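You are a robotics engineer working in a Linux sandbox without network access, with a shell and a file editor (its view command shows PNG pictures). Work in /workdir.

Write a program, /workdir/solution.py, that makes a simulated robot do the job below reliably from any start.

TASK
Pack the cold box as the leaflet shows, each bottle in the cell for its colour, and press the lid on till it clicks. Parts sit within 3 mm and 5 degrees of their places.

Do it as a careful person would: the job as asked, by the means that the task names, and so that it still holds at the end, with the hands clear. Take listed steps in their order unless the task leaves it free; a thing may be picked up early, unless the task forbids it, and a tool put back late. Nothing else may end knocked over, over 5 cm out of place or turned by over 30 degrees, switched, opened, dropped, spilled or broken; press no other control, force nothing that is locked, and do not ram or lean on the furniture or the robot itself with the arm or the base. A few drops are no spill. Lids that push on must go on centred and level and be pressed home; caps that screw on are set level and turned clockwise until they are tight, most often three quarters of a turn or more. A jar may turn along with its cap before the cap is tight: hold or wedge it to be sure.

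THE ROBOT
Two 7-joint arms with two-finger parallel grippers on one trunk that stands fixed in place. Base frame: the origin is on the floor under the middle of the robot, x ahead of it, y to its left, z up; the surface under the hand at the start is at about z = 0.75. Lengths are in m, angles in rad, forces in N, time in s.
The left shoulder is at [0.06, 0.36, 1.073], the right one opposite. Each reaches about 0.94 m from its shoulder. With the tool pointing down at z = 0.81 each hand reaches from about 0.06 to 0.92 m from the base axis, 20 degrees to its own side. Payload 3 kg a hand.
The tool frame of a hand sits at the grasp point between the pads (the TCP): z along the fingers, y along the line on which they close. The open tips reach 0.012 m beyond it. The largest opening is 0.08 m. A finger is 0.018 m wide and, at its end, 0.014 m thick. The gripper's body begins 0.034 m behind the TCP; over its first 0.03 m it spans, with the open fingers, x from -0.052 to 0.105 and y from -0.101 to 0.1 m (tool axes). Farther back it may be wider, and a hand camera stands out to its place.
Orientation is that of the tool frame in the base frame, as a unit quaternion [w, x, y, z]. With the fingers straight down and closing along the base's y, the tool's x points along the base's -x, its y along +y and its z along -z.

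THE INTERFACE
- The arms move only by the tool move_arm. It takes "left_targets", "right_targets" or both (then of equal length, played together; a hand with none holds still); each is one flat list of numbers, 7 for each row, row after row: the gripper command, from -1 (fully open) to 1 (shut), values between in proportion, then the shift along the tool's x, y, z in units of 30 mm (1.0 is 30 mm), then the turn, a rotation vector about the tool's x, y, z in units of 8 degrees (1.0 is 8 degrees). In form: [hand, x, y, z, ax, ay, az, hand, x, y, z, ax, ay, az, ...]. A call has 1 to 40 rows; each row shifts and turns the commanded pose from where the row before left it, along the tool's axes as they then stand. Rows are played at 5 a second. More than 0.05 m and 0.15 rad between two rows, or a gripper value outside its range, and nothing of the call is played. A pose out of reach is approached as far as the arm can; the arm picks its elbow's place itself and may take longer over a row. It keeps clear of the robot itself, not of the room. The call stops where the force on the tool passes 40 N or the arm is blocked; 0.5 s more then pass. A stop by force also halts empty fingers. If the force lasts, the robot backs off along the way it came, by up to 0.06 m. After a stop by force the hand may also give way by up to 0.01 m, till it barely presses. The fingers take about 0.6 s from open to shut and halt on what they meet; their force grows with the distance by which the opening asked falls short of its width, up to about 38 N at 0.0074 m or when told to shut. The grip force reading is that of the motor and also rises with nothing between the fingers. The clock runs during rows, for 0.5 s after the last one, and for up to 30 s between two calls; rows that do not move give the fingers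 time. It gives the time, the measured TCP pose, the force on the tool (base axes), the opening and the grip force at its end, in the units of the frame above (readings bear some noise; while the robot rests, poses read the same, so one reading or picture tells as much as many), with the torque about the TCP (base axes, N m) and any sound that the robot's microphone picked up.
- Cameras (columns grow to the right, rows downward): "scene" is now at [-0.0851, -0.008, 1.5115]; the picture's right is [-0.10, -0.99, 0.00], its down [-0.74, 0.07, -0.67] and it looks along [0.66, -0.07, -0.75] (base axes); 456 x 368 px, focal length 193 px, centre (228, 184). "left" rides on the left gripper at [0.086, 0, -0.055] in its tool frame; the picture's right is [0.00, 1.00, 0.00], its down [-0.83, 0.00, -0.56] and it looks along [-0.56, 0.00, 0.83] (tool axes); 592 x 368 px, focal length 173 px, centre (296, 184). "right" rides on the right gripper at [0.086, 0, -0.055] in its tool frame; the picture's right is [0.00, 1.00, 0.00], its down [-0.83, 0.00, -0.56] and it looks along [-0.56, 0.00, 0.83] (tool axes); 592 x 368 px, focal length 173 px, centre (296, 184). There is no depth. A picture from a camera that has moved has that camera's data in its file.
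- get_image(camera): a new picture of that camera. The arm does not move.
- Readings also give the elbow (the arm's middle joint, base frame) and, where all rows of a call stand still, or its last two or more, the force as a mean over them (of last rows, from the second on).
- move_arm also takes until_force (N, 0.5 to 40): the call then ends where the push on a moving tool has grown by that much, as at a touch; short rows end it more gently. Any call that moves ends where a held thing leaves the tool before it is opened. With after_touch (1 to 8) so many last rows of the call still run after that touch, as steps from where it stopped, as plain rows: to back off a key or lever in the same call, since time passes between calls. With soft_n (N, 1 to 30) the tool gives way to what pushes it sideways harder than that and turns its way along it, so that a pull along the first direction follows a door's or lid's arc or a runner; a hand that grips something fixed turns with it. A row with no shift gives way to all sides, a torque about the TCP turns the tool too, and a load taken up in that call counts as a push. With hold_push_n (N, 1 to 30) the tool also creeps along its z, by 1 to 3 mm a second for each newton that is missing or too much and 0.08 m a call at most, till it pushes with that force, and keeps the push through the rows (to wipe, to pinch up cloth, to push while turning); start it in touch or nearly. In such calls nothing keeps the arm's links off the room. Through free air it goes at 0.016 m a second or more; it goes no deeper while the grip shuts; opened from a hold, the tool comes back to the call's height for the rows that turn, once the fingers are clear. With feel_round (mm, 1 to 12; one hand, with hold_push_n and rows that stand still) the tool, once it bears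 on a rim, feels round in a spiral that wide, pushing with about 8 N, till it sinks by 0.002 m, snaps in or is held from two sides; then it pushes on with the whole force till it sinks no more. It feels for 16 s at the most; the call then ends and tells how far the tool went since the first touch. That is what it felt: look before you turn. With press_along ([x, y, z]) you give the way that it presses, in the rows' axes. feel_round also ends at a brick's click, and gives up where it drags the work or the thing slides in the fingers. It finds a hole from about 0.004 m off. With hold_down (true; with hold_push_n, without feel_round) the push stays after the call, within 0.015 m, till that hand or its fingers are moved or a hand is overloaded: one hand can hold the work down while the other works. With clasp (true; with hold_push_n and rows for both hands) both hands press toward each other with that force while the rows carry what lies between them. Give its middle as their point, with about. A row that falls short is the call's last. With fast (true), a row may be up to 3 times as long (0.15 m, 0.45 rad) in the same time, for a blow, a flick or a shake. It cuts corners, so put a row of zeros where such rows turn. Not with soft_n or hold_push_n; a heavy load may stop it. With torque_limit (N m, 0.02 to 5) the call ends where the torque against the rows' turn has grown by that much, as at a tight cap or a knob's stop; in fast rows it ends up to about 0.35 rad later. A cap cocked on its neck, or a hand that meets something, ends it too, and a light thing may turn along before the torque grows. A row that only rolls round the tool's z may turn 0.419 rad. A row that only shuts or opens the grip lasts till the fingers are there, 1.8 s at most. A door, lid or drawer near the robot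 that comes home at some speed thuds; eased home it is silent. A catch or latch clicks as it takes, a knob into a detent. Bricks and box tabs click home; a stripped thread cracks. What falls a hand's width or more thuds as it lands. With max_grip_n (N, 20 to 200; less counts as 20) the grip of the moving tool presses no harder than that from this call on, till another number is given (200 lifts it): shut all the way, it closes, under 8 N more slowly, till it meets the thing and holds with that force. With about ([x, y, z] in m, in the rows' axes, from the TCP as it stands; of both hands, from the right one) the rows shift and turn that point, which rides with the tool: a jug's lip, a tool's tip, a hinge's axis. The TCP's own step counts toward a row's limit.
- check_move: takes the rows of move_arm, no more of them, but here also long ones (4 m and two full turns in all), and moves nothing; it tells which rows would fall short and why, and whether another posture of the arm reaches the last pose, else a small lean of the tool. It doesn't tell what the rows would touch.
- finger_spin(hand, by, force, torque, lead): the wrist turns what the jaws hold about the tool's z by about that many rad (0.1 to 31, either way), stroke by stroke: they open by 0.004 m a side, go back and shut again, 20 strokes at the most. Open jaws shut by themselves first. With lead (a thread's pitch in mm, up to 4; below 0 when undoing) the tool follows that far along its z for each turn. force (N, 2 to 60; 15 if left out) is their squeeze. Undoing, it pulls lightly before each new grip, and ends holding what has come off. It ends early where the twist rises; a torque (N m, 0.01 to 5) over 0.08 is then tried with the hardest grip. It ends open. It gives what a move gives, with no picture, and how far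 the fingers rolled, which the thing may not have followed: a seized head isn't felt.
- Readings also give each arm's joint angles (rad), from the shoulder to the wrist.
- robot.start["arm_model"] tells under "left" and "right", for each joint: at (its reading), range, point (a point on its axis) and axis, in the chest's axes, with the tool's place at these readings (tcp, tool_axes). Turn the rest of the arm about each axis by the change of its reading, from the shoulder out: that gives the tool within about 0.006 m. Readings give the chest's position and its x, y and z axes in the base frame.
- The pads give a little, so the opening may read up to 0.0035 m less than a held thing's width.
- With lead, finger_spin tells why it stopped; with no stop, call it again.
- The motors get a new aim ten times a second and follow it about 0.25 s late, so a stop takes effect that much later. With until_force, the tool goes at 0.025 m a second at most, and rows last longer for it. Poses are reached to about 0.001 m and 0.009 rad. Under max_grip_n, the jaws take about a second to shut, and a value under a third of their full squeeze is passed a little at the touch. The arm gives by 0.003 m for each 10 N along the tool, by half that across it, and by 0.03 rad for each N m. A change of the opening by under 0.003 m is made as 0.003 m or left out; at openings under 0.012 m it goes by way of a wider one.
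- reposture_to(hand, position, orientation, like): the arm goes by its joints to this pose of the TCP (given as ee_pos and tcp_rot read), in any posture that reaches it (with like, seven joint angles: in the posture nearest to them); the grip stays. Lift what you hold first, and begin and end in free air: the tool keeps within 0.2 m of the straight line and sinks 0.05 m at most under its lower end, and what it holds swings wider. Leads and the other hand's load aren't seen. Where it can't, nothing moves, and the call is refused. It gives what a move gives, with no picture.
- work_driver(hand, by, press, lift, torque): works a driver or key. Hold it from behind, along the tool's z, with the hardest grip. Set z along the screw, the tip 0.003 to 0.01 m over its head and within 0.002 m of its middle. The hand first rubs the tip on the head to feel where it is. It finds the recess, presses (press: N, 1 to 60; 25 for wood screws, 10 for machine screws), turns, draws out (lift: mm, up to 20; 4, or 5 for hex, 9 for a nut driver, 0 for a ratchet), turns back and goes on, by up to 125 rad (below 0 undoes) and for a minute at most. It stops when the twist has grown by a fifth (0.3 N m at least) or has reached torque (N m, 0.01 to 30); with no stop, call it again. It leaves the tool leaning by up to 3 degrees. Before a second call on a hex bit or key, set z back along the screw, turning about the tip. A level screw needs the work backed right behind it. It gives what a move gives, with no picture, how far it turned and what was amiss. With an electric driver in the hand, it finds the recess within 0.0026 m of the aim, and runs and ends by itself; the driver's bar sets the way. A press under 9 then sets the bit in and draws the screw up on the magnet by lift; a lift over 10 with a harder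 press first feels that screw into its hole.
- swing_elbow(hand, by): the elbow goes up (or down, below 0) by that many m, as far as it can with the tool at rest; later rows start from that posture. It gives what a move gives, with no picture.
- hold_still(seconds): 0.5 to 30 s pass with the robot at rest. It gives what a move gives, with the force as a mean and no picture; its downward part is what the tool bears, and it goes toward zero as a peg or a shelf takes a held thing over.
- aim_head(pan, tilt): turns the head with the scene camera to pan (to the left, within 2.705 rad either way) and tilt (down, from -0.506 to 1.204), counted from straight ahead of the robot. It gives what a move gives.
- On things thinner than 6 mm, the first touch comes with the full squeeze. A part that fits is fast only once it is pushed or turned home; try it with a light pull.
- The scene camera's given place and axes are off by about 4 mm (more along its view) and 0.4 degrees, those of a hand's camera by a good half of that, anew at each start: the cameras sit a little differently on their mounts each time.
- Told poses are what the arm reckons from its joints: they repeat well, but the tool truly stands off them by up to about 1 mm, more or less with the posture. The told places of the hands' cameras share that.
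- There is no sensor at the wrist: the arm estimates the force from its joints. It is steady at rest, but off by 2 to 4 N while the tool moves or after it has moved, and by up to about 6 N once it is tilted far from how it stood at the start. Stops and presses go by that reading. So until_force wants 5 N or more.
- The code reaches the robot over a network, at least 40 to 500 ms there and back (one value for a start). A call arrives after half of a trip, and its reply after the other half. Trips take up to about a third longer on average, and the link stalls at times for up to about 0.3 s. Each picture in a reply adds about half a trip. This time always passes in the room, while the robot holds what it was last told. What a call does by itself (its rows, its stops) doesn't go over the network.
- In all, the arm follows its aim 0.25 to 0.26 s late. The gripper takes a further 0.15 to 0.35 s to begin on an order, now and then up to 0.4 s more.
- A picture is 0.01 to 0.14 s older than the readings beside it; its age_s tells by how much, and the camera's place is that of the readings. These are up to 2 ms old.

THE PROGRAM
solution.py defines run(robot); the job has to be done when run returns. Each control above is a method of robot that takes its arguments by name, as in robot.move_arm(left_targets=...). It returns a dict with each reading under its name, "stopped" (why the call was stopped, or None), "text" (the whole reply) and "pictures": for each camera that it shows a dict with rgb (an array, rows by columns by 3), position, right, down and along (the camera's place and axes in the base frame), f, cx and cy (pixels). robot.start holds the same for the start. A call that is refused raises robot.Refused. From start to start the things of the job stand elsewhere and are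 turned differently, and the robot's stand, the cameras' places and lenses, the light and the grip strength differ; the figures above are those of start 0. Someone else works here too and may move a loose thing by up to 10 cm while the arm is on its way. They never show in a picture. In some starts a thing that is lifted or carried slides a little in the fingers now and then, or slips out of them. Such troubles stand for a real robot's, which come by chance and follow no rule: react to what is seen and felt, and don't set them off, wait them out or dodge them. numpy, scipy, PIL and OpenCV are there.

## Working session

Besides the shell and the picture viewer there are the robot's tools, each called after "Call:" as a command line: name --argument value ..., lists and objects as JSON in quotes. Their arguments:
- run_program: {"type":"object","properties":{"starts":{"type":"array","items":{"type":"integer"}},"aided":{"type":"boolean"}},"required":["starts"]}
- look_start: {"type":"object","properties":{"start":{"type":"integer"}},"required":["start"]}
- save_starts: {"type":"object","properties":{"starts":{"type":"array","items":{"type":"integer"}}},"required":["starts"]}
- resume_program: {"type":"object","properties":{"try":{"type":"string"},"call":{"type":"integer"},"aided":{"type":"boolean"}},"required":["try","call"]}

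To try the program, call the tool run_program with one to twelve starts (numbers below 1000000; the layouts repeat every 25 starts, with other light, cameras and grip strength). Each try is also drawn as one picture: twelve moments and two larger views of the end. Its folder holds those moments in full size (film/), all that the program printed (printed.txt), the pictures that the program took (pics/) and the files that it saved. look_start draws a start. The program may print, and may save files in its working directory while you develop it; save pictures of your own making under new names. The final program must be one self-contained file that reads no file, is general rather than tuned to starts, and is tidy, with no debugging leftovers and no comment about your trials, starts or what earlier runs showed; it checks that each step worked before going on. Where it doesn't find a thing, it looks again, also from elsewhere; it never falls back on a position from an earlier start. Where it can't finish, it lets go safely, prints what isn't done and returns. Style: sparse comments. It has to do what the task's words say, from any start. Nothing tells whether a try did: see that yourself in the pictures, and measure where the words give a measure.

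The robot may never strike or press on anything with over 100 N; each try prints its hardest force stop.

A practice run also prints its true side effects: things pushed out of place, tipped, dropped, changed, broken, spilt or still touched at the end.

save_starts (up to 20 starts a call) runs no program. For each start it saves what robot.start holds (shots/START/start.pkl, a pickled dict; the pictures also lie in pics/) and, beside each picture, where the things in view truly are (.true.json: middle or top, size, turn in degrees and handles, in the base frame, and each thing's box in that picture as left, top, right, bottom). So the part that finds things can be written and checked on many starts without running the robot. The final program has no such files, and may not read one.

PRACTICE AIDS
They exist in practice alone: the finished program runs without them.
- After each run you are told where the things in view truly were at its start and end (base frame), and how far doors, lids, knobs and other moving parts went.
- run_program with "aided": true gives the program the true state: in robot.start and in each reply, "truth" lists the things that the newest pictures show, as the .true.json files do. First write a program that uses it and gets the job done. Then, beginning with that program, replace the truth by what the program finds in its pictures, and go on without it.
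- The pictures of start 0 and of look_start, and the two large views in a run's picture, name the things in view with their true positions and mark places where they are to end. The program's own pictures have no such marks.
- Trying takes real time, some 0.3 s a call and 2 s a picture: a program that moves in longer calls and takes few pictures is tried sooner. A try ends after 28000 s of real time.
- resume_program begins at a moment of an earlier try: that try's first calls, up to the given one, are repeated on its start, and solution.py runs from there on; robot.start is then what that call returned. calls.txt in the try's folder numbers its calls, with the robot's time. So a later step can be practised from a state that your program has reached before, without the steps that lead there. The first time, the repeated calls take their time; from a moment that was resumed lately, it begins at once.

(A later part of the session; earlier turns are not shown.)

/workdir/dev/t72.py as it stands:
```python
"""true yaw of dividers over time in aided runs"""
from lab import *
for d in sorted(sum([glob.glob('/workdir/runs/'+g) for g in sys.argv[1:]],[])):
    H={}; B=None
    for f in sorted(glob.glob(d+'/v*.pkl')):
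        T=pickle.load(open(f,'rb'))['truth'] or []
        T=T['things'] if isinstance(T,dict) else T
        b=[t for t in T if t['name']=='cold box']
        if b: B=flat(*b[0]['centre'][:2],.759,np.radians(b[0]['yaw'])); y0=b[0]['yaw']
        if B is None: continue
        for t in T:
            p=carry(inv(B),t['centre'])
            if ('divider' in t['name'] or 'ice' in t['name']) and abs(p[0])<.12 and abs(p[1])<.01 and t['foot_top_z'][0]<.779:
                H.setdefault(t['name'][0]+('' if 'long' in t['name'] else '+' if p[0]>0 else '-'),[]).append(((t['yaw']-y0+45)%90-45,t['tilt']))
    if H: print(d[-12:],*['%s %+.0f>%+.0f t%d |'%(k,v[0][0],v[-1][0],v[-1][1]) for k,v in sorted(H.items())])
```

```bash
cd /workdir/dev; ls; wc -l p*.py; python t51.py '070*' 2>&1 | tail -40; python t72.py '070*' 2>&1 | tail -20
```

```text
base0.py
bd.py
build.sh
chk.py
crop.py
devhead.py
e1.py
e10.py
e11.py
e12.py
e13.py
e2.py
e3.py
e4.py
e5.py
e6.py
e7.py
e8.py
e9.py
ed.py
lab.py
lg.sh
m1.py
m2.py
meas.py
mont.py
mv.py
p1_geo.py
p2_arm.py
p3_see.py
p4_move.py
p5_find.py
p6_bench.py
p7_hand.py
p8_job.py
r43.sh
res.py
slip.py
t0.py
t1.py
t10.py
t11.py
t12.py
t13.py
t14.py
t15.py
t16.py
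t17.py
t18.py
t19.py
t2.py
t20.py
t21.py
t22.py
t23.py
t24.py
t25.py
t26.py
t27.py
t28.py
t3.py
t30.py
t31.py
t32.py
t33.py
t4.py
t40.py
t41.py
t42.py
t43.py
t44.py
t45.py
t46.py
t47.py
t5.py
t50.py
t51.py
t52.py
t53.py
t54.py
t55.py
t56.py
t57.py
t58.py
t59.py
t6.py
t60.py
t61.py
t62.py
t63.py
t64.py
t65.py
t7.py
t70.py
t71.py
t72.py
t73.py
t74.py
t75.py
t76.py
t77.py
t8.py
t9.py
util.py
x.py
x_off.py
   353 p1_geo.py
   237 p2_arm.py
   281 p3_see.py
   275 p4_move.py
   321 p5_find.py
   228 p6_bench.py
   378 p7_hand.py
   286 p8_job.py
  2359 total
70_start163 -0.3, 1.1|  0.0, 1.1|  0.3, 1.1| -1.0,-0.4|  0.0, 0.3| -1.8,-0.4| [0.774, -0.066, 0.801] -135.0
70_start164  0.4,-1.1|  0.7, 0.4|  0.3, 1.1|  0.4,-0.4|  0.7, 1.1|  1.0, 1.1| [0.776, -0.067, 0.801] -135.0
70_start165 -1.0, 0.4| -0.7, 0.4| -0.4,-1.1| -0.3, 0.3| -0.0, 0.3| -0.4,-0.4| [0.74, 0.038, 0.801] -135.0
70_start166 -1.4,-0.8| -1.0, 0.2|  0.4, 0.2|  0.6,-0.2|  0.0, 0.8| -0.6,-0.2| [0.496, 0.501, 0.801] -90.0
70_start167 -1.0, 0.4| -0.7, 0.4| -1.1, 1.1| -1.7, 0.3| -0.7,-0.4| -0.4,-0.4| [0.774, 0.073, 0.801] -135.0
70_start168 -1.7,-0.3| -0.7, 0.4|  0.3, 1.1| -0.3, 1.8| -0.7, 1.1| -1.8, 1.1| [0.74, -0.032, 0.801] -135.0
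70_start169  0.4, 0.4|  0.7, 0.4| -0.4, 0.4|  0.4,-0.4|  0.7, 1.1|  0.3, 0.3| [0.738, 0.039, 0.801] -135.0
70_start170 -1.0, 0.4| -1.4, 1.1| -1.1, 1.1| -1.0, 1.1| -0.7,-0.4|  0.3, 1.8| [0.775, -0.067, 0.801] -135.0
70_start171 -0.9, 1.1| -0.5, 0.2| -1.1, 0.3| -1.8, 0.7| -0.4, 0.8| -1.1,-1.1| [0.495, 0.5, 0.801] -89.0
70_start172          |          |          |          |          |          | [0.775, 0.075, 0.801] -135.0
70_start173  0.6,-0.8|  0.0, 0.2| -0.6, 0.2| -0.4,-1.2|  0.0,-0.2|  0.4,-0.2| [0.545, 0.5, 0.801] -90.0
70_start174 -0.3,-0.3| -1.4,-0.3| -1.1,-0.3|  1.1,-1.1| -0.7,-0.4|  0.3, 0.3| [0.738, -0.033, 0.801] -135.0
bottle 66 mean [-0.39  0.25] sd [0.75 0.7 ] r pct [1.1 1.8 2.  2.1] tilt max 0.0
ice pack 22 mean [-0.32 -0.08] sd [0.69 0.59] r pct [0.8 1.4 2.  2.1] tilt max 0.0
short 22 mean [-0.02 -0.23] sd [0.6  0.65] r pct [0.7 1.4 1.6 1.6] tilt max 0.0
long 12 mean [-0.24 -0.28] sd [0.73 0.41] r pct [0.5 1.4 1.4 1.4] tilt max 0.0
logger 11 mean [-0.21 -0.09] sd [0.34 0.74] r pct [0.9 0.9 1.3 1.4] tilt max 0.0
0 [-0.58  0.03] [0.75 0.71]
1 [-0.46  0.38] [0.7  0.38]
2 [-0.41  0.46] [0.62 0.67]
3 [-0.38  0.06] [0.91 0.85]
4 [-0.17  0.38] [0.51 0.58]
5 [-0.34  0.18] [0.88 0.79]
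070_start163 i+ -1>+0 t0 | i- +0>+0 t0 | l +0>+0 t0 | s+ +0>+0 t0 | s- +0>+0 t0 |
070_start164 i+ +0>+0 t0 | i- +0>+0 t0 | l +0>+0 t0 | s+ +0>+0 t0 | s- +0>+0 t0 |
070_start165 i+ +0>+0 t0 | i- +0>+0 t0 | l +0>+0 t0 | s+ +0>+0 t0 | s- +0>+0 t0 |
070_start166 i+ +0>+0 t0 | i- +0>+0 t0 | l +0>+0 t0 | s+ +0>+0 t0 | s- +0>+0 t0 |
070_start167 i+ +0>+0 t0 | i- +0>+0 t0 | l +0>+0 t0 | s+ +0>+0 t0 | s- +0>+0 t0 |
070_start168 i+ +0>+0 t0 | i- +0>+0 t0 | l +0>+0 t0 | s+ +0>+0 t0 | s- +0>+0 t0 |
070_start169 i+ +0>+0 t0 | i- +0>+0 t0 | l +0>+0 t0 | s+ +0>+0 t0 | s- +0>+0 t0 |
070_start170 i+ +0>+0 t0 | i- +0>+0 t0 | l +0>+0 t0 | s+ +1>+1 t0 | s- +0>+0 t0 |
070_start171 i+ +0>-1 t0 | i- -1>-1 t0 | l +0>+0 t0 | s+ +0>+0 t0 | s- +1>+0 t0 |
070_start172 l +0>+0 t0 |
070_start173 i+ +0>+0 t0 | i- +0>+0 t0 | l +0>+0 t0 | s+ +0>+0 t0 | s- +0>+0 t0 |
070_start174 i+ +0>+0 t0 | i- +0>+0 t0 | l +0>+0 t0 | s+ +0>+1 t0 | s- +0>+0 t0 |
```

```bash
cd /workdir/dev; cat p8_job.py
```

```text
# ---------------------------------------------------------------- the job

STEPS = ([('long divider', flat(0, 0, FLOOR))]
         + [('short divider', flat(side * SLOT_X, 0, FLOOR, np.pi / 2)) for side in (-1, 1)]
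         + [('ice pack', flat(side * POCKET_X, 0, FLOOR, np.pi / 2)) for side in (-1, 1)]
         + [('logger', flat(*HOLE, FLOOR))])
LAST_STEP = ('lid', flat(0, 0, SHOULDER))
TRIES = 10
PLAY = 0.0017  # between a middle bottle and the short dividers


class Packer(Handler):
    """Takes the leaflet's steps in turn, and tries again where one goes wrong."""

    def __init__(self, robot):
        super().__init__(robot)
        self.to_do = [*STEPS, ('bottles', None), LAST_STEP]
        self.filled = []
        self.jolted = False

    def easiest(self, things, targets, grips=None):
        plan = None
        for thing in things if targets else []:
            plan = plan_carry(thing, targets, self.arms, self.things, plan.cost if plan else np.inf, grips) or plan
        return plan

    def stopover(self, things, target, grips=None):
        """A plan that brings one of the things to a free place from which it can go on to the target."""
        plans = []
        for thing in things:
            stops, others = [], self.others(thing)
            for T in self.free_places(thing):
                crowded = any(np.linalg.norm(untwist(inv(S) @ T) * (1, 1, 1, 0, 0, 0.15)) < 0.07 for S, _ in stops)
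                if not crowded and len(stops) < (10 if thing.kind == 'bottle' else 40):
                    there = Thing(thing.kind, T)
                    onward = plan_carry(there, [(target, 0)], self.arms, others + [there])
                    detour = np.linalg.norm(T[:3, 3] - thing.at[:3, 3])
                    stops.append((T, onward.cost + 2 * detour if onward else np.inf))
            plans.append(self.easiest([thing], [stop for stop in stops if stop[1] < np.inf], grips))
        return min(filter(None, plans), key=lambda p: p.cost, default=None)

    def lay_aside(self, bottles):
        """A plan that lays one of the bottles down in the open, where the same arm can stand it up."""
        for bottle in bottles:
            stops, others = [], self.others(bottle)
            for T in self.free_places(bottle, LYING):
                there = Thing('bottle', T)
                x, y, _ = carry(inv(self.board.at), there.middle())
                crowded = any(np.linalg.norm(untwist(inv(S) @ T) * (1, 1, 1, 0.1, 0.1, 0.1)) < 0.07 for S, _ in stops)
                if abs(x) < 0.3 and -0.11 < y < 0.03 and not crowded and len(stops) < 16:
                    onward = plan_carry(there, [(self.place_of(x, y), 0)], self.arms, others + [there])
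                    stops.append((T, onward.cost if onward else np.inf))
            plan = self.easiest([bottle], [stop for stop in stops if stop[1] < np.inf], BY_THE_BODY)
            if plan:
                return plan
        return None

    def bring_within_reach(self, name, target):
        """Rearranges things until there is a good grip that takes such a part to the target; returns that plan."""
        for _ in range(6):
            things = self.loose(name)
            things = [t for t in things if support(self.board, t.middle()) == FLOOR] or things
            if not things:
                raise Trouble(f'the {name} is not in sight')
            plan = self.easiest(things, [(target, 0)])
            in_holder = plan and name in HOLDER_SIZE and tilt_of(plan.thing.at) < 0.2
            if plan and (plan.cost < 2.5 or plan.thing.restood or in_holder):
                break
            move = self.stopover([t for t in things if not t.restood or not plan], target)
            if plan and not (move and move.cost < plan.cost + 1.5):
                break
            if move is None and name == 'lid':
                self.draw_nearer(things[0])
                continue
            if move is None and name == 'ice pack':
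                scoops = (plan_scoop(pack, self.free_places(pack), self.arms, self.things) for pack in things)
                move = next(filter(None, scoops), None)
            if move is None and 'bottle' in name:
                move = self.stopover(things, target, BY_THE_BODY)
            move = move or self.clear_neighbour(things)
            if move is None and 'bottle' in name:
                move = self.lay_aside(things)
            if move:
                self.restand(move)
            elif not ('bottle' in name and any(map(self.roll_up, things))):
                break
        if plan is None:
            raise Trouble(f'no grip on the {name}')
        return plan

    def restand(self, plan):
        if isinstance(plan, Scoop):
            dev_scoop(plan, self)  #DEV
            self.scoop(plan)
        else:
            dev_plan('STAGE', plan, self)  #DEV
            self.pick(plan)
        self.set_down(plan.arm, plan.target)
        plan.thing.restood = isinstance(plan, Scoop) or tilt_of(plan.target) < 0.2

    def clear_neighbour(self, things):
        """A plan that takes a bottle away from beside one of the things."""
        def distance(bottle):
            return min(np.linalg.norm(bottle.middle() - thing.middle()) for thing in things)

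        for bottle in sorted((b for b in self.loose('bottle') if b not in things and distance(b) < 0.13), key=distance):
            places = [T for T in self.free_places(bottle) if distance(Thing('bottle', T)) > 0.13]
            plan = self.easiest([bottle], [(T, 0) for T in places[:24:3]])
            if plan:
                return plan
        return None

    def touches(self, arm, spots, heading, leans, room):
        """The tool poses that set the edge of the shut fingertips on one of the spots, each with its cost."""
        poses = [pose(spot, tool_axes(heading, lean)) @ pose((-0.009, 0, -0.012)) for spot in spots for lean in leans]
        return [(cost, T) for T, cost in zip(poses, arm.solve(poses)[1])
                if cost < np.inf and clearance([raised(T, 0.008)], hand_points(0), self.things) > room
                and clearance([T], PALM, self.things) > 0.008]

    def roll_up(self, bottle):
        """Rolls a bottle that lies behind the board up onto it. Tells whether there was a way to try."""
        way = unit(np.cross(bottle.at[:3, 2], UP))
        way *= -np.sign(way @ self.board.at[:3, 1])
        behind = carry(inv(self.board.at), bottle.middle())[1] - BOARD_SPAN[3]
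        # The fingertip stays opposite the board's edge, about which the bottle turns.
        arc = np.array([0.0424 * (np.cos(max(a, 0)) * UP - np.sin(a) * way) for a in np.linspace(0.96, -0.6, 36)])

        def touches(arm):
            spot = carry(bottle.at, (0, 0, 0.038)) + arc[0] / 2
            return self.touches(arm, [spot], np.arctan2(-way[1], -way[0]), (0.1, 0.25, 0.4), 0.001)

        arm = min(self.arms, key=lambda arm: min((cost for cost, _ in touches(arm)), default=np.inf))
        if behind < 0 or abs(bottle.at[2, 2]) > 0.3 or not touches(arm):
            return False
        self.get_ready(arm)
        arm.width = 0
        self.travel(arm, raised(touches(arm)[0][1], HOVER))
        self.refit(bottle, [self.snap(arm)])
        dev('ROLL', arm.side, carry(inv(self.board.at), bottle.middle()) * 1e3, way @ self.board.at[:3, :3], len(touches(arm)))  #DEV
        for _, touch in touches(arm)[:1]:
            arm.move(raised(touch, 0.015))
            arm.feel(descent(arm.aim, 0.015, 0.003) + arm.between(touch, shifted(touch, behind * way), 0.002))
            dev('touch', (arm.at[:3, 3] - touch[:3, 3]) @ self.board.at[:3, :3] * 1e3, arm.force); self.snap(arm)  #DEV
            arm.press(unit(0.7 * way - UP), 7, arc - arc[0])
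            dev('drawn', (arm.at[:3, 3] - touch[:3, 3]) @ self.board.at[:3, :3] * 1e3, arm.force); self.snap(arm)  #DEV
            arm.move(raised(arm.aim, 0.05))
        self.look_again(bottle.name, bottle.middle())
        return True

    def draw_nearer(self, lid):
        """Slides a lid that lies out of reach toward the robot, with the fingertips on its top."""
        arm = min(self.arms, key=lambda a: np.linalg.norm(lid.middle() - a.shoulder))
        self.get_ready(arm)
        arm.width = 0
        self.refit(lid, self.side_view(arm, lid, 0.7))
        spots = carry(lid.at, np.insert(patch(-0.09, 0.09, -0.04, 0.04), 2, LID_BODY, axis=1))
        options = [(cost + 0.01 * awkward, T, slide)
                   for awkward, T in self.touches(arm, spots, arm.bearing(lid.middle()), (0.3, 0.45, 0.6), 0.007)
                   for cost, slide in self.slides(lid, arm, T[:3, 3])]
        if not options:
            raise Trouble('the lid is out of reach')
        _, touch, slide = min(options, key=lambda o: o[0])
        dev('DRAW', carry(inv(lid.at), touch[:3, 3]) * 1e3, np.degrees(np.arccos(-touch[2, 2])), slide @ self.board.at[:3, :3] * 1e3)  #DEV
        self.travel(arm, raised(touch, 0.025))
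        arm.play(descent(arm.aim, 0.032, 0.002), until_force=6)
        arm.press(-UP, 9, np.linspace((0, 0, 0), slide, 20))
        dev('drawn', (arm.at[:3, 3] - touch[:3, 3]) * 1e3, arm.force); self.snap(arm)  #DEV
        arm.move(raised(arm.aim, 0.05))
        self.seek_lid()

    def slides(self, lid, arm, spot):
        """The shifts that a finger at this spot can give the lid without tipping it, each with its cost."""
        around, lever = self.others(lid, self.board), spot - lid.at[:3, 3]
        rim = carry(lid.at, lid.shape.hull[lid.shape.hull[:, 2] == 0])
        for aside in np.radians(np.arange(-75, 76, 15)):
            way = turn([0, 0, arm.bearing(spot) + aside]) @ (-1, 0, 0)
            bearing = (spot + 0.04 * way) * (1, 1, 0) + (0, 0, lid.at[2, 3] + 0.01)
            for length in (0.02, 0.04, 0.06) if gap(bearing[None], [lid]) < 0 else ():
                slide = length * way
                leaves_board = support(self.board, np.array([bearing, lid.at[:3, 3] + 0.04 * way]) + slide).any()
                if leaves_board or gap(rim + slide, around) < 0.012:
                    break
                yield np.linalg.norm(lid.at[:3, 3] + slide - arm.shoulder) + 0.4 * abs(np.cross(lever, way)[2]), slide

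    def realign(self):
        """Nudges the short dividers straight with the middle bottles, and centres all bottles anew."""
        for bottle, cell in sorted(self.filled, key=lambda entry: abs(entry[1][0, 3])):
            plan = self.easiest([bottle], [(self.box.at @ cell, 0)], IN_THE_CELL)
            if plan:
                dev_plan('AGAIN', plan, self)  #DEV
                self.get_ready(plan.arm)
                plan.arm.width = plan.grips.width + 2 * LET_GO
                self.travel(plan.arm, raised(plan.target @ plan.style, HOVER))
                self.centre(plan, inv(self.box.at) @ plan.target, () if abs(cell[0, 3]) > SLOT_X else (PLAY, -PLAY))

    def pack(self, name, cell):
        if name == 'lid' and self.jolted:
            self.jolted = False
            self.realign()
        plan = self.bring_within_reach(name, self.box.at @ cell)
        cell = inv(self.box.at) @ plan.target
        dev_plan('PLAN', plan, self)  #DEV
        if name == 'lid':
            self.get_ready(plan.arm)
            self.refit_box(self.side_view(plan.arm, self.box, 0.7))
        self.pick(plan)
        self.insert(plan, cell)
        for force in (CLICK_FORCE if name == 'lid' else 8, None):
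            proud, seen_at = self.inspect(plan)
            if proud < (0.002 if 'divider' in name or name == 'lid' else 0.006):
                if 'bottle' in name:
                    self.centre(plan, cell)
                    self.filled.append((plan.thing, cell))
                plan.thing.packed = True
                return
            if not force or proud > 0.02:
                break
            self.push_down(plan, force)
        plan.thing.at = seen_at
        raise Trouble(f'the {name} stands {1000 * proud:.0f} mm too high')

    def recover(self, name):
        """Frees the hands after a mishap, and looks where things are by now."""
        spot = min(self.arms, key=lambda arm: arm.parked).at[:3, 3]
        self.jolted |= name != 'lid' and (np.abs(carry(inv(self.box.at), spot)[:2]) < (0.16, 0.09)).all()
        for arm in self.arms:
            if arm.load:
                self.free_hand(arm)
        self.look_again(name, spot)

    def look_again(self, name, spot):
        """Looks anew for a part that was last near the spot, and for what it may have knocked."""
        names = [step for step, _ in self.to_do]
        if name in TINTS or 'bottle' in name:
            x, y = np.clip(carry(inv(self.board.at), spot)[:2], (-0.2, -0.15), (0.45, 0.1))
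            views = self.look_round([(x, y, 0.28, heading, 0.45) for heading in (0.7, 1.57, 2.5)] + BOTTLE_SIGHTS)
            for kind in TINTS:
                self.seek_fallen(kind, names.count(kind), views)
            self.seek_bottles([step.split()[0] for step in names if 'bottle' in step], views)
        elif name == 'lid' and not any(lid.at[2, 3] > TABLE + RIB for lid in self.loose('lid')):
            self.seek_lid()

    def work(self):
        cells = self.survey()
        bottles = [(f'{colour} bottle', flat(column * CELL_X, row * CELL_Y, FLOOR)) for column, row, colour in cells]
        self.to_do = [*STEPS, *bottles, LAST_STEP]
        failures = 0
        while self.to_do:
            name, cell = self.to_do[0]
            try:
                if failures:
                    self.recover(name)
                self.pack(name, cell)
                self.to_do, failures = self.to_do[1:], 0
            except Trouble as trouble:
                dev('TROUBLE', trouble)  #DEV
                failures += 1
                if failures == TRIES:
                    raise
                print(f'Trying again: {trouble}.')

    def withdraw(self, arm):
        """Leaves the hand empty and clear of everything."""
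        try:
            if arm.load:
                self.free_hand(arm)
            if not arm.parked:
                self.park(arm)
        except (Trouble, self.robot.Refused):
            if arm.load and arm.feel(descent(arm.aim, 0.3, 0.005)):
                self.let_go(arm, arm.at @ arm.hold)
            arm.move(raised(arm.aim, 0.05), until_force=10)


def run(robot):
    packer = Packer(robot)
    robot.bench = packer  #DEV
    try:
        packer.work()
        print('The box is packed and shut.')
        dev('DONE')  #DEV
    except (Trouble, robot.Refused) as trouble:
        print(f'Stopped: {trouble}. Not done: {", ".join(name for name, _ in packer.to_do)}.')
        dev('FAILED', trouble)  #DEV
    for arm in sorted(packer.arms, key=lambda arm: arm.load is None):
        packer.withdraw(arm)
```

```bash
cd /workdir/dev; cat p1_geo.py p6_bench.py
```

```text
"""Packs the cold box as its leaflet shows and presses the lid on.

Every part is a small 3-D model that is fitted to the pictures. The box frame has its origin under
the middle of the box, x toward the logger's end and y away from the parts' holders.
"""
import itertools
import re

import cv2
import numpy as np
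from scipy.ndimage import gaussian_filter
from scipy.spatial.transform import Rotation

UP = np.array([0.0, 0.0, 1.0])
DOWN = np.diag([-1.0, 1.0, -1.0])


class Trouble(Exception):
    """A step didn't work."""


# ---------------------------------------------------------------- geometry

def turn(vector):
    return Rotation.from_rotvec(vector).as_matrix()


def turn_of(matrix):
    return Rotation.from_matrix(matrix).as_rotvec()


def pose(position=(0, 0, 0), axes=None):
    T = np.eye(4)
    T[:3, 3] = position
    if axes is not None:
        T[:3, :3] = axes
    return T


def flat(x, y, z=0.0, yaw=0.0):
    c, s = np.cos(yaw), np.sin(yaw)
    return np.array([[c, -s, 0, x], [s, c, 0, y], [0, 0, 1, z], [0, 0, 0, 1.0]])


def twist(six):
    return pose(six[:3], turn(six[3:]))


def untwist(T):
    return np.r_[T[:3, 3], turn_of(T[:3, :3])]


def inv(T):
    return pose(-T[:3, 3] @ T[:3, :3], T[:3, :3].T)


def carry(T, points):
    return np.asarray(points, float) @ T[:3, :3].T + T[:3, 3]


def shifted(T, by):
    return pose(T[:3, 3] + by, T[:3, :3])


def raised(T, by):
    return shifted(T, by * UP)


def unit(v):
    return v / (np.linalg.norm(v, axis=-1, keepdims=True) + 1e-12)


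def wrap(angle):
    return (angle + np.pi) % (2 * np.pi) - np.pi


def yaw_of(T):
    return np.arctan2(T[..., 1, 0], T[..., 0, 0])


def tilt_of(T):
    return np.arccos(np.clip(T[2, 2], -1, 1))


def swing_to(axis):
    """The shortest turn that takes the upward direction to this axis, as a rotation vector."""
    normal = np.cross(UP, axis)
    return unit(normal) * np.arctan2(np.linalg.norm(normal, axis=-1, keepdims=True), axis[..., 2:])


def tool_axes(heading, pitch=0.0):
    """Fingers down, the camera looking toward heading; pitch swings the fingertips that way."""
    return turn([0, 0, heading]) @ turn([0, -pitch, 0]) @ DOWN


# ---------------------------------------------------------------- shapes

SIDES = 12


def block(x0, x1, y0, y1, z0, z1):
    """A convex solid is a set of planes, (normal, -offset) in each row."""
    (x0, x1), (y0, y1) = sorted((x0, x1)), sorted((y0, y1))
    planes = [(1, 0, 0, -x1), (-1, 0, 0, x0), (0, 1, 0, -y1), (0, -1, 0, y0), (0, 0, 1, -z1), (0, 0, -1, z0)]
    return np.array(planes + planes[:1] * (SIDES - 4), float)


def cone(r0, z0, r1, z1):
    a = np.arange(SIDES) * 2 * np.pi / SIDES
    slope = (r1 - r0) / (z1 - z0)
    side = np.c_[np.cos(a), np.sin(a), np.full(SIDES, -slope), np.full(SIDES, slope * z0 - r0)]
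    return np.vstack([side / np.hypot(1, slope), [(0, 0, 1, -z1), (0, 0, -1, z0)]])


def outline(hx, hy, z):
    c = [(-hx, -hy, z), (hx, -hy, z), (hx, hy, z), (-hx, hy, z)]
    return [(c[i], c[(i + 1) % 4]) for i in range(4)]


def posts(hx, hy, z0, z1):
    return [((x, y, z0), (x, y, z1)) for x in (-hx, hx) for y in (-hy, hy)]


def ring(x, y, z, r, start=0.0, end=2 * np.pi, n=24):
    a = np.linspace(start, end, n + 1)
    p = np.c_[x + 1.004 * r * np.cos(a), y + 1.004 * r * np.sin(a), np.full(n + 1, z)]
    return list(zip(p[:-1], p[1:]))


def skin(x0, x1, y0, y1, z0, z1, step):
    """Points all over the faces of a block."""
    axes = [np.linspace(a, b, int(np.ceil(abs(b - a) / step)) + 1) for a, b in ((x0, x1), (y0, y1), (z0, z1))]
    grid = np.stack(np.meshgrid(*axes, indexing='ij'), -1)
    inner = np.zeros(grid.shape[:3], bool)
    inner[1:-1, 1:-1, 1:-1] = True
    return grid[~inner]


class Shape:
    """Edges to be found in pictures, solids that hide and obstruct, and points on the surface."""

    greys = 1.0  # how much an edge in brightness counts beside one in colour
    fewest = 1  # the least number of points that are sought on a line
    stoutness = 0.0005  # how much stouter or slimmer than it is it may look

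    def __init__(self, lines, solids, hull, shrink=0.0004):
        self.lines = np.array(lines, float).reshape(-1, 2, 3)
        self.solids = np.array(solids)
        self.hull = np.array(hull, float)
        self.shrink = shrink
        self.height = self.hull[:, 2].max()
        self.middle = (self.hull.min(0) + self.hull.max(0)) / 2
        self.radius = np.linalg.norm(self.hull - self.middle, axis=1).max()

    def edges(self, eye):
        return self.lines

    def outward(self, points):
        """The way in which each edge point moves when the thing looks stouter than it is."""
        return np.sign(points) * (0, 1, 0)


class Round(Shape):
    """A body of revolution, given as (radius, height) pairs from the foot up."""

    def __init__(self, profile, creases):
        self.sections = [(*a, *b) for a, b in zip(profile, profile[1:]) if b[1] > a[1]]
        self.creases = creases
        a = np.arange(12) * np.pi / 6
        hull = [(r * np.cos(t), r * np.sin(t), z) for r0, z0, r1, z1 in self.sections for t in a
                for r, z in np.linspace((r0, z0), (r1, z1), int((z1 - z0) / 0.015) + 2)]
        super().__init__([], [cone(*s) for s in self.sections], hull, shrink=0.0012)

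    def edges(self, eye):
        away, toward = np.hypot(*eye[:2]) + 1e-9, np.arctan2(eye[1], eye[0])
        lines = []
        for r0, z0, r1, z1 in self.sections:
            k = (r0 + (r1 - r0) * (eye[2] - z0) / (z1 - z0)) / away
            if abs(k) < 1 and z1 - z0 > 0.005:
                for a in (toward + np.arccos(k), toward - np.arccos(k)):
                    lines.append([(r * np.cos(a), r * np.sin(a), z) for r, z in ((r0, z0), (r1, z1))])
        for r, z in self.creases:
            if z == 0 and eye[2] > 1.5 * (away - r):  # from above, the bevel round the foot is out of sight
                r, z = self.sections[0][2:]
            lines += ring(0, 0, z, r, n=24 if r > 0.01 else 12)
        return np.array(lines, float)

    def outward(self, points):
        return unit(points * (1, 1, 0))


FLOOR, RIB, SHOULDER, RIM = 0.016, 0.060, 0.074, 0.084
TABLE, BOARD_THICK = 0.75, 0.009
HOLE = (0.086, -0.0268)
SLOT_X = 0.0247
CELL_X, CELL_Y = 0.0506, 0.0258
POCKET_X = 0.107
LID_BODY, LID_TOP = 0.050, 0.071


def box_shape():
    lines = outline(0.134, 0.0665, SHOULDER) + outline(0.126, 0.0585, RIM) + outline(0.118, 0.0505, RIM)
    lines += posts(0.134, 0.0665, 0.015, SHOULDER) + ring(*HOLE, RIB, 0.0066, n=12)
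    solids = [block(-0.134, 0.134, -0.0665, 0.0665, 0, FLOOR)]
    for s in (1, -1):
        lines.append(((s * 0.0962, -0.0505, RIB), (s * 0.0962, 0.0505, RIB)))
        for t in (0.002, -0.002):
            lines += [((s * 0.076, t, RIB), (s * 0.076, np.sign(t) * 0.0505, RIB)),
                      ((s * 0.076, t, RIB), (s * 0.0837, t, RIB)), ((s * 0.076, t, RIB), (s * 0.076, t, FLOOR))]
        solids += [block(s * 0.118, s * 0.134, -0.0665, 0.0665, 0, SHOULDER),
                   block(s * 0.118, s * 0.126, -0.0585, 0.0585, 0, RIM),
                   block(-0.134, 0.134, s * 0.0505, s * 0.0665, 0, SHOULDER),
                   block(-0.126, 0.126, s * 0.0505, s * 0.0585, 0, RIM),
                   block(s * 0.076, s * 0.0962, -0.0505, 0.0505, 0, RIB)]
    return Shape(lines, solids, skin(-0.134, 0.134, -0.0665, 0.0665, 0, RIM, 0.02))


def card_shape(half, slots):
    t, h = 0.0015, 0.056
    ends = [-half] + [x + d for x in slots for d in (-0.0048, 0.0048)] + [half]
    lines = posts(half, t, 0.003, h) + [((x, -t, z), (x, t, z)) for x in (-half, half) for z in (0, h)]
    for y in (-t, t):
        lines += [((a, y, h), (b, y, h)) for a, b in zip(ends[::2], ends[1::2])]
        lines += [((x + d, y, 0.030), (x + d, y, 0.052)) for x in slots for d in (-0.0018, 0.0018)]
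        lines += [((s * 0.006, y, 0), (s * half, y, 0)) for s in (-1, 1)]
    return Shape(lines, [block(-half, half, -t, t, 0, h)], skin(-half, half, -t, t, 0, h, 0.015), 0.0002)


class Rounded(Shape):
    """A shape with a bar on it whose edges are rounded, so that only its silhouette is sharp."""

    def __init__(self, half, foot, rounding, lines=(), solids=(), hull=()):
        x, y, z = half
        span = (-x, x, -y, y, foot, foot + 2 * z)
        super().__init__(lines, [block(*span), *solids], [*skin(*span, 0.02), *hull],
                         np.array([[0.65 * rounding]] + [[0.0004]] * len(solids)))
        self.core, self.centre, self.rounding = np.array(half) - rounding, (0, 0, foot + z), rounding

    def edges(self, eye):
        lines, eye = list(self.lines), eye - self.centre
        for along in range(3):
            i, j = (along + 1) % 3, (along + 2) % 3
            for signs in itertools.product((1, -1), repeat=2):
                corner = self.core[[i, j]] * signs
                d = eye[[i, j]] - corner
                spread = np.arccos(min(1, self.rounding / np.linalg.norm(d)))
                for a in np.arctan2(d[1], d[0]) + np.array([spread, -spread]):
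                    normal = np.array([np.cos(a), np.sin(a)])
                    if (normal * signs >= 0).all():
                        line = np.zeros((2, 3))
                        line[:, [i, j]] = corner + self.rounding * normal
                        line[:, along] = -self.core[along], self.core[along]
                        lines.append(line + self.centre)
        return np.array(lines).reshape(-1, 2, 3)


def lid_shape():
    x, y = 0.1342, 0.0666
    span = (-x, x, -y, y, 0, LID_BODY)
    lines = outline(x, y, 0) + outline(x, y, LID_BODY) + posts(x, y, 0, LID_BODY)
    return Rounded((0.045, 0.013, 0.013), LID_BODY - 0.0042, 0.003, lines, [block(*span)], skin(*span, 0.025))


SLANT = pose((0, 0, 0.138), turn([np.radians(55), 0, 0]))


def leaflet_shape():
    x, y = 0.21, 0.162
    sheet, foot = block(-x, x, -y, y, -0.02, 0) @ inv(SLANT), block(-x, x, 0.0, 0.1, 0, 0.12)
    return Shape(carry(SLANT, outline(x, y, 0)), [sheet, foot], carry(SLANT, skin(-x, x, -y, y, -0.02, 0, 0.1)))


# Holders on the packing board: the part that stands in it, and its place in the box frame.
HOLDERS = [('long divider', -0.030, -0.124, 0), ('short divider', -0.095, -0.180, 0),
           ('short divider', 0.035, -0.180, 0), ('ice pack', 0.235, -0.147, np.pi / 2),
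           ('ice pack', 0.315, -0.147, np.pi / 2), ('logger', 0.145, -0.137, 0)]
HOLDER_SIZE = {'long divider': (0.062, 0.012, 0.015), 'short divider': (0.040, 0.012, 0.015),
               'ice pack': (0.032, 0.018, 0.016), 'logger': (0.015, 0.015, 0.025)}
BOARD_SPAN = (-0.39, 0.39, -0.21, 0.086)


def board_shape():
    solids = [block(*BOARD_SPAN, -0.02, 0), block(-0.9, 0.7, -0.235, 0.6, -0.1, -BOARD_THICK),
              block(-0.145, 0.145, -0.035, 0.035, -0.01, 0.012), block(-0.05, 0.05, -0.078, 0.078, -0.01, 0.012)]
    for name, x, y, yaw in HOLDERS:
        hx, hy, h = HOLDER_SIZE[name]
        solids.append(block(-hx, hx, -hy, hy, -0.01, h) @ inv(flat(x, y, 0, yaw)))
    return Shape([], solids, skin(-0.9, 0.7, -0.25, 0.6, -0.1, 0.025, 1.0))


def zone(*span):
    """A space to keep out of: that of the goods behind the board, or of a parked arm about its shoulder."""
    return Shape([], [block(*span)], skin(*span, 1.0))


SHAPES = {
    'box': box_shape(), 'board': board_shape(), 'leaflet': leaflet_shape(),
    'backdrop': zone(-0.45, 0.13, 0.147, 0.5, -0.01, 0.75), 'arm': zone(-0.2, 0.5, -0.15, 0.15, -0.4, 0.5),
    'lid': lid_shape(), 'long divider': card_shape(0.0827, (-SLOT_X, SLOT_X)),
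    'short divider': card_shape(0.0493, ()), 'ice pack': Rounded((0.049, 0.010, 0.043), 0, 0.005),
    'logger': Round([(0.0056, 0), (0.0056, 0.061), (0.0073, 0.064), (0.0073, 0.088)], [(0.0073, 0.0876)]),
    'bottle': Round([(0.0185, 0), (0.0216, 0.0046), (0.0215, 0.0604), (0.0149, 0.073), (0.0148, 0.092)],
                    [(0.0185, 0), (0.0215, 0.0605), (0.0149, 0.073), (0.0148, 0.0918)]),
}
SHAPES['ice pack'].greys, SHAPES['ice pack'].fewest = 0.1, 12
SHAPES['bottle'].greys = SHAPES['logger'].greys = 0.3
SHAPES['box'].stoutness = SHAPES['long divider'].stoutness = SHAPES['short divider'].stoutness = 0
TINTS = {'ice pack': 'blue', 'logger': 'orange'}


class Thing:
    def __init__(self, kind, at, colour=None):
        self.kind, self.at, self.colour = kind, at, TINTS.get(kind, colour)
        self.shape = SHAPES[kind]
        self.name = f'{colour} {kind}' if kind == 'bottle' else kind
        self.packed = self.restood = False

    def solids(self):
        return self.shape.solids @ inv(self.at)

    def middle(self):
        return carry(self.at, self.shape.middle)


def solid(things):
    return [t for t in things if t.kind != 'backdrop']


def gaps(points, things, radii=0.0):
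    """How far each point stays from the things, up to 0.05; below zero where it enters them."""
    least = np.full(len(points), 0.05) + radii
    for thing in things:
        near = np.linalg.norm(points - thing.middle(), axis=1) < thing.shape.radius + least
        if near.any():
            planes = thing.solids()
            least[near] = np.minimum(least[near], (planes[..., :3] @ points[near].T + planes[..., 3:]).max(1).min(0))
    return least - radii


def gap(points, things, radii=0.0):
    return gaps(points, things, radii).min()


def hidden(eye, points, solids, grown):
    """Which points a solid, grown by so much, hides from the eye."""
    start = solids[..., :3] @ eye + solids[..., 3] - grown
    rate = solids[..., :3] @ (points - eye).T
    rate[np.abs(rate) < 1e-12] = 1e-12
    t = -start[..., None] / rate
    enter, leave = np.where(rate < 0, t, 0).max(1), np.where(rate > 0, t, 1).min(1)
    return (np.maximum(enter, 0) < np.minimum(leave, 1)).any(0)


# ---------------------------------------------------------------- the workplace

# Ways to look at the box: the angle to the side, distance and slant.
BOX_SIGHTS = [[(-0.8, 0.24, 0.5), (0, 0.34, 0.5), (0.8, 0.24, 0.5)], [(0.4, 0.3, 0.3), (-0.4, 0.3, 0.7)]]
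# Places on the board to look at: x, y, distance, heading and slant.
BOTTLE_SIGHTS = [(0.2, -0.06, 0.3, 1.1, 0.3), (0.3, 0, 0.38, 1.57, 0.6), (0.42, -0.05, 0.3, 2.4, 0.35),
                 (0.3, 0.07, 0.28, 1.57, 0.1)]
FURTHER_SIGHTS = [[(0.5, 0, 0.3, 1.57, 0.2), (0.35, -0.15, 0.28, 2.6, 0.1), (0.1, -0.1, 0.3, 2.6, 0.3)],
                  [(-0.1, -0.1, 0.32, 1.57, 0.3), (-0.3, -0.05, 0.32, 2.6, 0.4), (-0.25, 0, 0.35, 1.57, 0.6)]]
LID_SIGHTS = [[(-0.31, -0.06, 0.3, 1.7, 0.45), (-0.31, -0.06, 0.28, 2.8, 0.45)],
              [(-0.25, -0.06, 0.4, 2.2, 0.7), (-0.25, -0.06, 0.4, 1.4, 0.4)],
              [(0.3, -0.05, 0.4, 1.57, 0.4), (0.2, -0.05, 0.4, 2.4, 0.4)]]


class Bench:
    """What the robot knows of the things in front of it, and how it moves and looks among them."""

    def __init__(self, robot):
        self.robot = robot
        self.arms = [Arm(robot, side) for side in ('left', 'right')]
        self.head = Camera('scene')
        self.things = []
        self.box = self.board = self.backdrop = self.leaflet = None

    def others(self, *left_out):
        return [t for t in self.things if t not in left_out]

    def place_of(self, x, y, z=0.0, yaw=0.0):
        return self.board.at @ flat(x, y, z, yaw)

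    def nearest_arm(self, point):
        return min(self.arms, key=lambda arm: abs(np.linalg.norm((point - arm.shoulder)[:2]) - 0.5))

    def route(self, arm, goal):
        points = hand_points(arm.width)
        if arm.load:
            points = np.vstack([points, carry(arm.hold, arm.load.shape.hull)])
        return find_route(arm, arm.aim, goal, points, self.others(arm.load))

    def follow(self, arm, stops, again=True):
        """Travels along a route, with the other arm out of the way. If the joints stray, it starts afresh."""
        for other in self.arms:
            if other is not arm and not other.parked:
                self.park(other)
        arm.parked, goal = False, stops[-1]
        stopped = arm.move(*stops)
        if not stopped and arm.short_of(goal, 0.004):
            stopped = arm.move(goal)
        dev_joints(arm)  #DEV
        if not stopped and (arm.short_of(goal) or arm.is_flipped()):
            stopped = OUT_OF_REACH
        if stopped == OUT_OF_REACH:
            if arm.is_contorted():
                self.park(arm)
                if again:
                    return self.travel(arm, goal, again=False)
            arm.shunned.append(goal)
        if stopped:
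            raise Trouble(f'the {arm.side} hand did not get through ({stopped})')

    def travel(self, arm, goal, again=True):
        stops = self.route(arm, goal)
        if stops is None:
            arm.shunned.append(goal)
            raise Trouble(f'no free way for the {arm.side} hand')
        self.follow(arm, stops, again)

    def park(self, arm):
        for way, out in ((PARKED, 0.38), (PARKED + 0.15, 0.42), (PARKED, 0.44), (PARKED, 0.38)):
            home = arm.home(way, out)
            stops = None if arm.is_flipped() else self.route(arm, home)
            arm.parked = bool(stops) and not arm.move(*stops)
            if arm.is_contorted():
                arm.parked = arm.straighten()
            if arm.parked:
                return
            arm.move(shifted(arm.aim, 0.03 * unit(home[:3, 3] - arm.aim[:3, 3]) + 0.02 * UP), until_force=10)
        raise Trouble(f'the {arm.side} hand does not get out of the way')

    def snap(self, arm):
        return View(self.robot.get_image(camera=arm.side)['pictures'][arm.side], arm.camera, arm.opening)

    def look(self, arm, point, distance, heading, slant):
        """A list with a view of the point, or an empty one where the arm has no way to look there."""
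        if arm.is_contorted():
            self.park(arm)
        points, tried = hand_points(arm.width), 0
        for T in viewpoints(arm, point, distance, heading, slant):
            if clearance([T], points, self.things) > 0.035 and arm_clearance(arm, [T], self.things) > 0.035:
                stops, tried = self.route(arm, T), tried + 1
                if stops:
                    self.follow(arm, stops)
                    return [self.snap(arm)]
                if tried > 6:
                    break
        return []

    def look_round(self, sights, arm=None):
        """Views of places on the board, each given as x, y, distance, heading and slant."""
        views = []
        for x, y, distance, heading, slant in sights:
            point = self.place_of(x, y, 0.04)[:3, 3]
            arm = arm or self.nearest_arm(point)
            self.get_ready(arm)
            views += self.look(arm, point, distance, yaw_of(self.board.at) + heading, slant)
        return views

    def start_views(self):
        pictures = self.robot.start['pictures']
        return [View(pictures['scene'], self.head)] + [View(pictures[a.side], a.camera, a.opening) for a in self.arms]

    def locate_board(self):
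        views = self.start_views()
        for pan in (0.0, 0.5, -0.5, 1.0, None):
            (score, guess), *_ = find_board(views, TABLE)
            fit = Fit(SHAPES['box'], guess, (0.012, 0.012, 0.001, 0, 0, 0.025), views)
            dev('board', score, fit.match)  #DEV
            if score > 1.2:
                self.box, self.board, self.backdrop = (Thing(k, fit.at) for k in ('box', 'board', 'backdrop'))
                self.things = [self.box, self.board, self.backdrop]
                return
            if pan is not None:
                for arm in self.arms:
                    if not arm.parked:
                        self.park(arm)
                self.robot.aim_head(pan=pan, tilt=0.75)
                views.append(View(self.robot.get_image(camera='scene')['pictures']['scene'], self.head))
        raise Trouble('the box is not in sight')

    def get_ready(self, arm):
        """Calibrates the arm's camera on the box, unless that is done. Returns the views that it took."""
        views = []
        middle = self.box.middle()
        for sights, least_match in zip(BOX_SIGHTS, (0.78, 0.6)):
            if arm.camera.known:
                break
            for aside, distance, slant in sights:
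                views += self.look(arm, middle, distance, arm.bearing(middle) + aside, slant)
            if len(views) > 1:
                fit = calibrate(self.box, views, self.others(self.box))
                arm.camera.known = fit.match > least_match
                if arm.camera.known:
                    self.box.at = fit.at
        if not arm.camera.known:
            raise Trouble(f'the {arm.side} camera does not make out the box')
        return views

    def survey(self):
        """Finds everything, and returns the leaflet's cells for the bottles."""
        self.locate_board()
        unseen = Thing('leaflet', self.place_of(0.35, 0.18))
        self.things.append(unseen)
        arm = self.nearest_arm(self.place_of(0.3, 0)[:3, 3])
        views = self.get_ready(arm)
        self.board.at = self.backdrop.at = self.box.at
        self.things += [Thing(kind, self.place_of(x, y, 0, yaw)) for kind, x, y, yaw in HOLDERS]
        views += self.look_round(BOTTLE_SIGHTS, arm)
        self.things.remove(unseen)
        cells = self.study_leaflet(arm, views)
        self.seek_bottles([colour for *_, colour in cells], views)
        self.seek_lid()
        return cells

    def study_leaflet(self, arm, views):
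        for distance, aside in ((0.2, 0), (0.17, 0.3), (0.25, -0.3)):
            fit = find_leaflet(self.board, views, self.others(self.leaflet))
            self.leaflet = self.leaflet or Thing('leaflet', fit.at)
            self.leaflet.at, self.things = fit.at, self.others(self.leaflet) + [self.leaflet]
            steps = carry(fit.at @ SLANT, (0, -0.02, 0))
            for view in self.look(arm, steps, distance, yaw_of(fit.at) + np.pi / 2 + aside, 0.85):
                views.append(view)
                self.leaflet.at = Fit(self.leaflet.shape, fit.at, (0.004, 0.004, 0.003, 0.02, 0.003, 0.02), views[-4:],
                                      self.others(self.leaflet)).at
                cells = read_leaflet(self.leaflet, view)
                if cells:
                    return cells
        raise Trouble('the leaflet cannot be read')

    def loose(self, name):
        return [t for t in self.things if name in (t.name, t.kind) and not t.packed]

    def seek_bottles(self, wanted, views):
        """Finds the loose bottles, looking from more places while one of the wanted colours is missing."""
        views = list(views)
        for sights in ([], *FURTHER_SIGHTS):
            views += self.look_round(sights)
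            self.things = self.others(*self.loose('bottle'))
            self.things += find_bottles(self.board, views, self.things, wanted)
            missing = list(wanted)
            for bottle in self.loose('bottle'):
                missing.remove(bottle.colour)
            if all([self.pick_out(Thing('bottle', None, colour), views) for colour in missing]):
                return

    def pick_out(self, thing, views):
        """Adds a missing thing to those that are known, if the views show it."""
        fit = find_fallen(thing, self.board, views, self.things)
        if fit: dev('fallen', thing.name, fit.match, fit.count, carry(inv(self.board.at) @ fit.at, thing.shape.middle) * 1e3, (inv(self.board.at) @ fit.at)[:3, 2]); dev_pack(self, thing.kind.split()[-1])  #DEV
        if fit is None or fit.match < 0.7 or fit.count < 60:
            return False
        thing.at = fit.at
        self.things.append(thing)
        return True

    def seek_fallen(self, kind, count, views):
        """Finds the loose ice packs or the logger, looking from more places while one is missing."""
        views = list(views)
        for sights in ([], BOTTLE_SIGHTS, *FURTHER_SIGHTS):
            views += self.look_round(sights)
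            for part in self.loose(kind):
                fit = Fit(part.shape, part.at, (0.002, 0.002, 0.001, 0.02, 0.02, 0.02), views, self.others(part))
                dev('still', kind, fit.match, fit.count)  #DEV
                if fit.count > 40 and fit.match < 0.7:
                    self.things.remove(part)
            if all([self.pick_out(Thing(kind, None), views) for _ in range(count - len(self.loose(kind)))]):
                return

    def seek_lid(self):
        for sights in LID_SIGHTS:
            views = self.look_round(sights)
            self.things = self.others(*self.loose('lid'))
            fit = find_lid(self.board, views, self.things)
            if fit and fit.match > 0.6:
                dev('lid', fit.match, carry(inv(self.board.at), fit.at[:3, 3]) * 1e3, np.degrees(yaw_of(inv(self.board.at) @ fit.at)))  #DEV
                self.things.append(Thing('lid', fit.at))
                return
```

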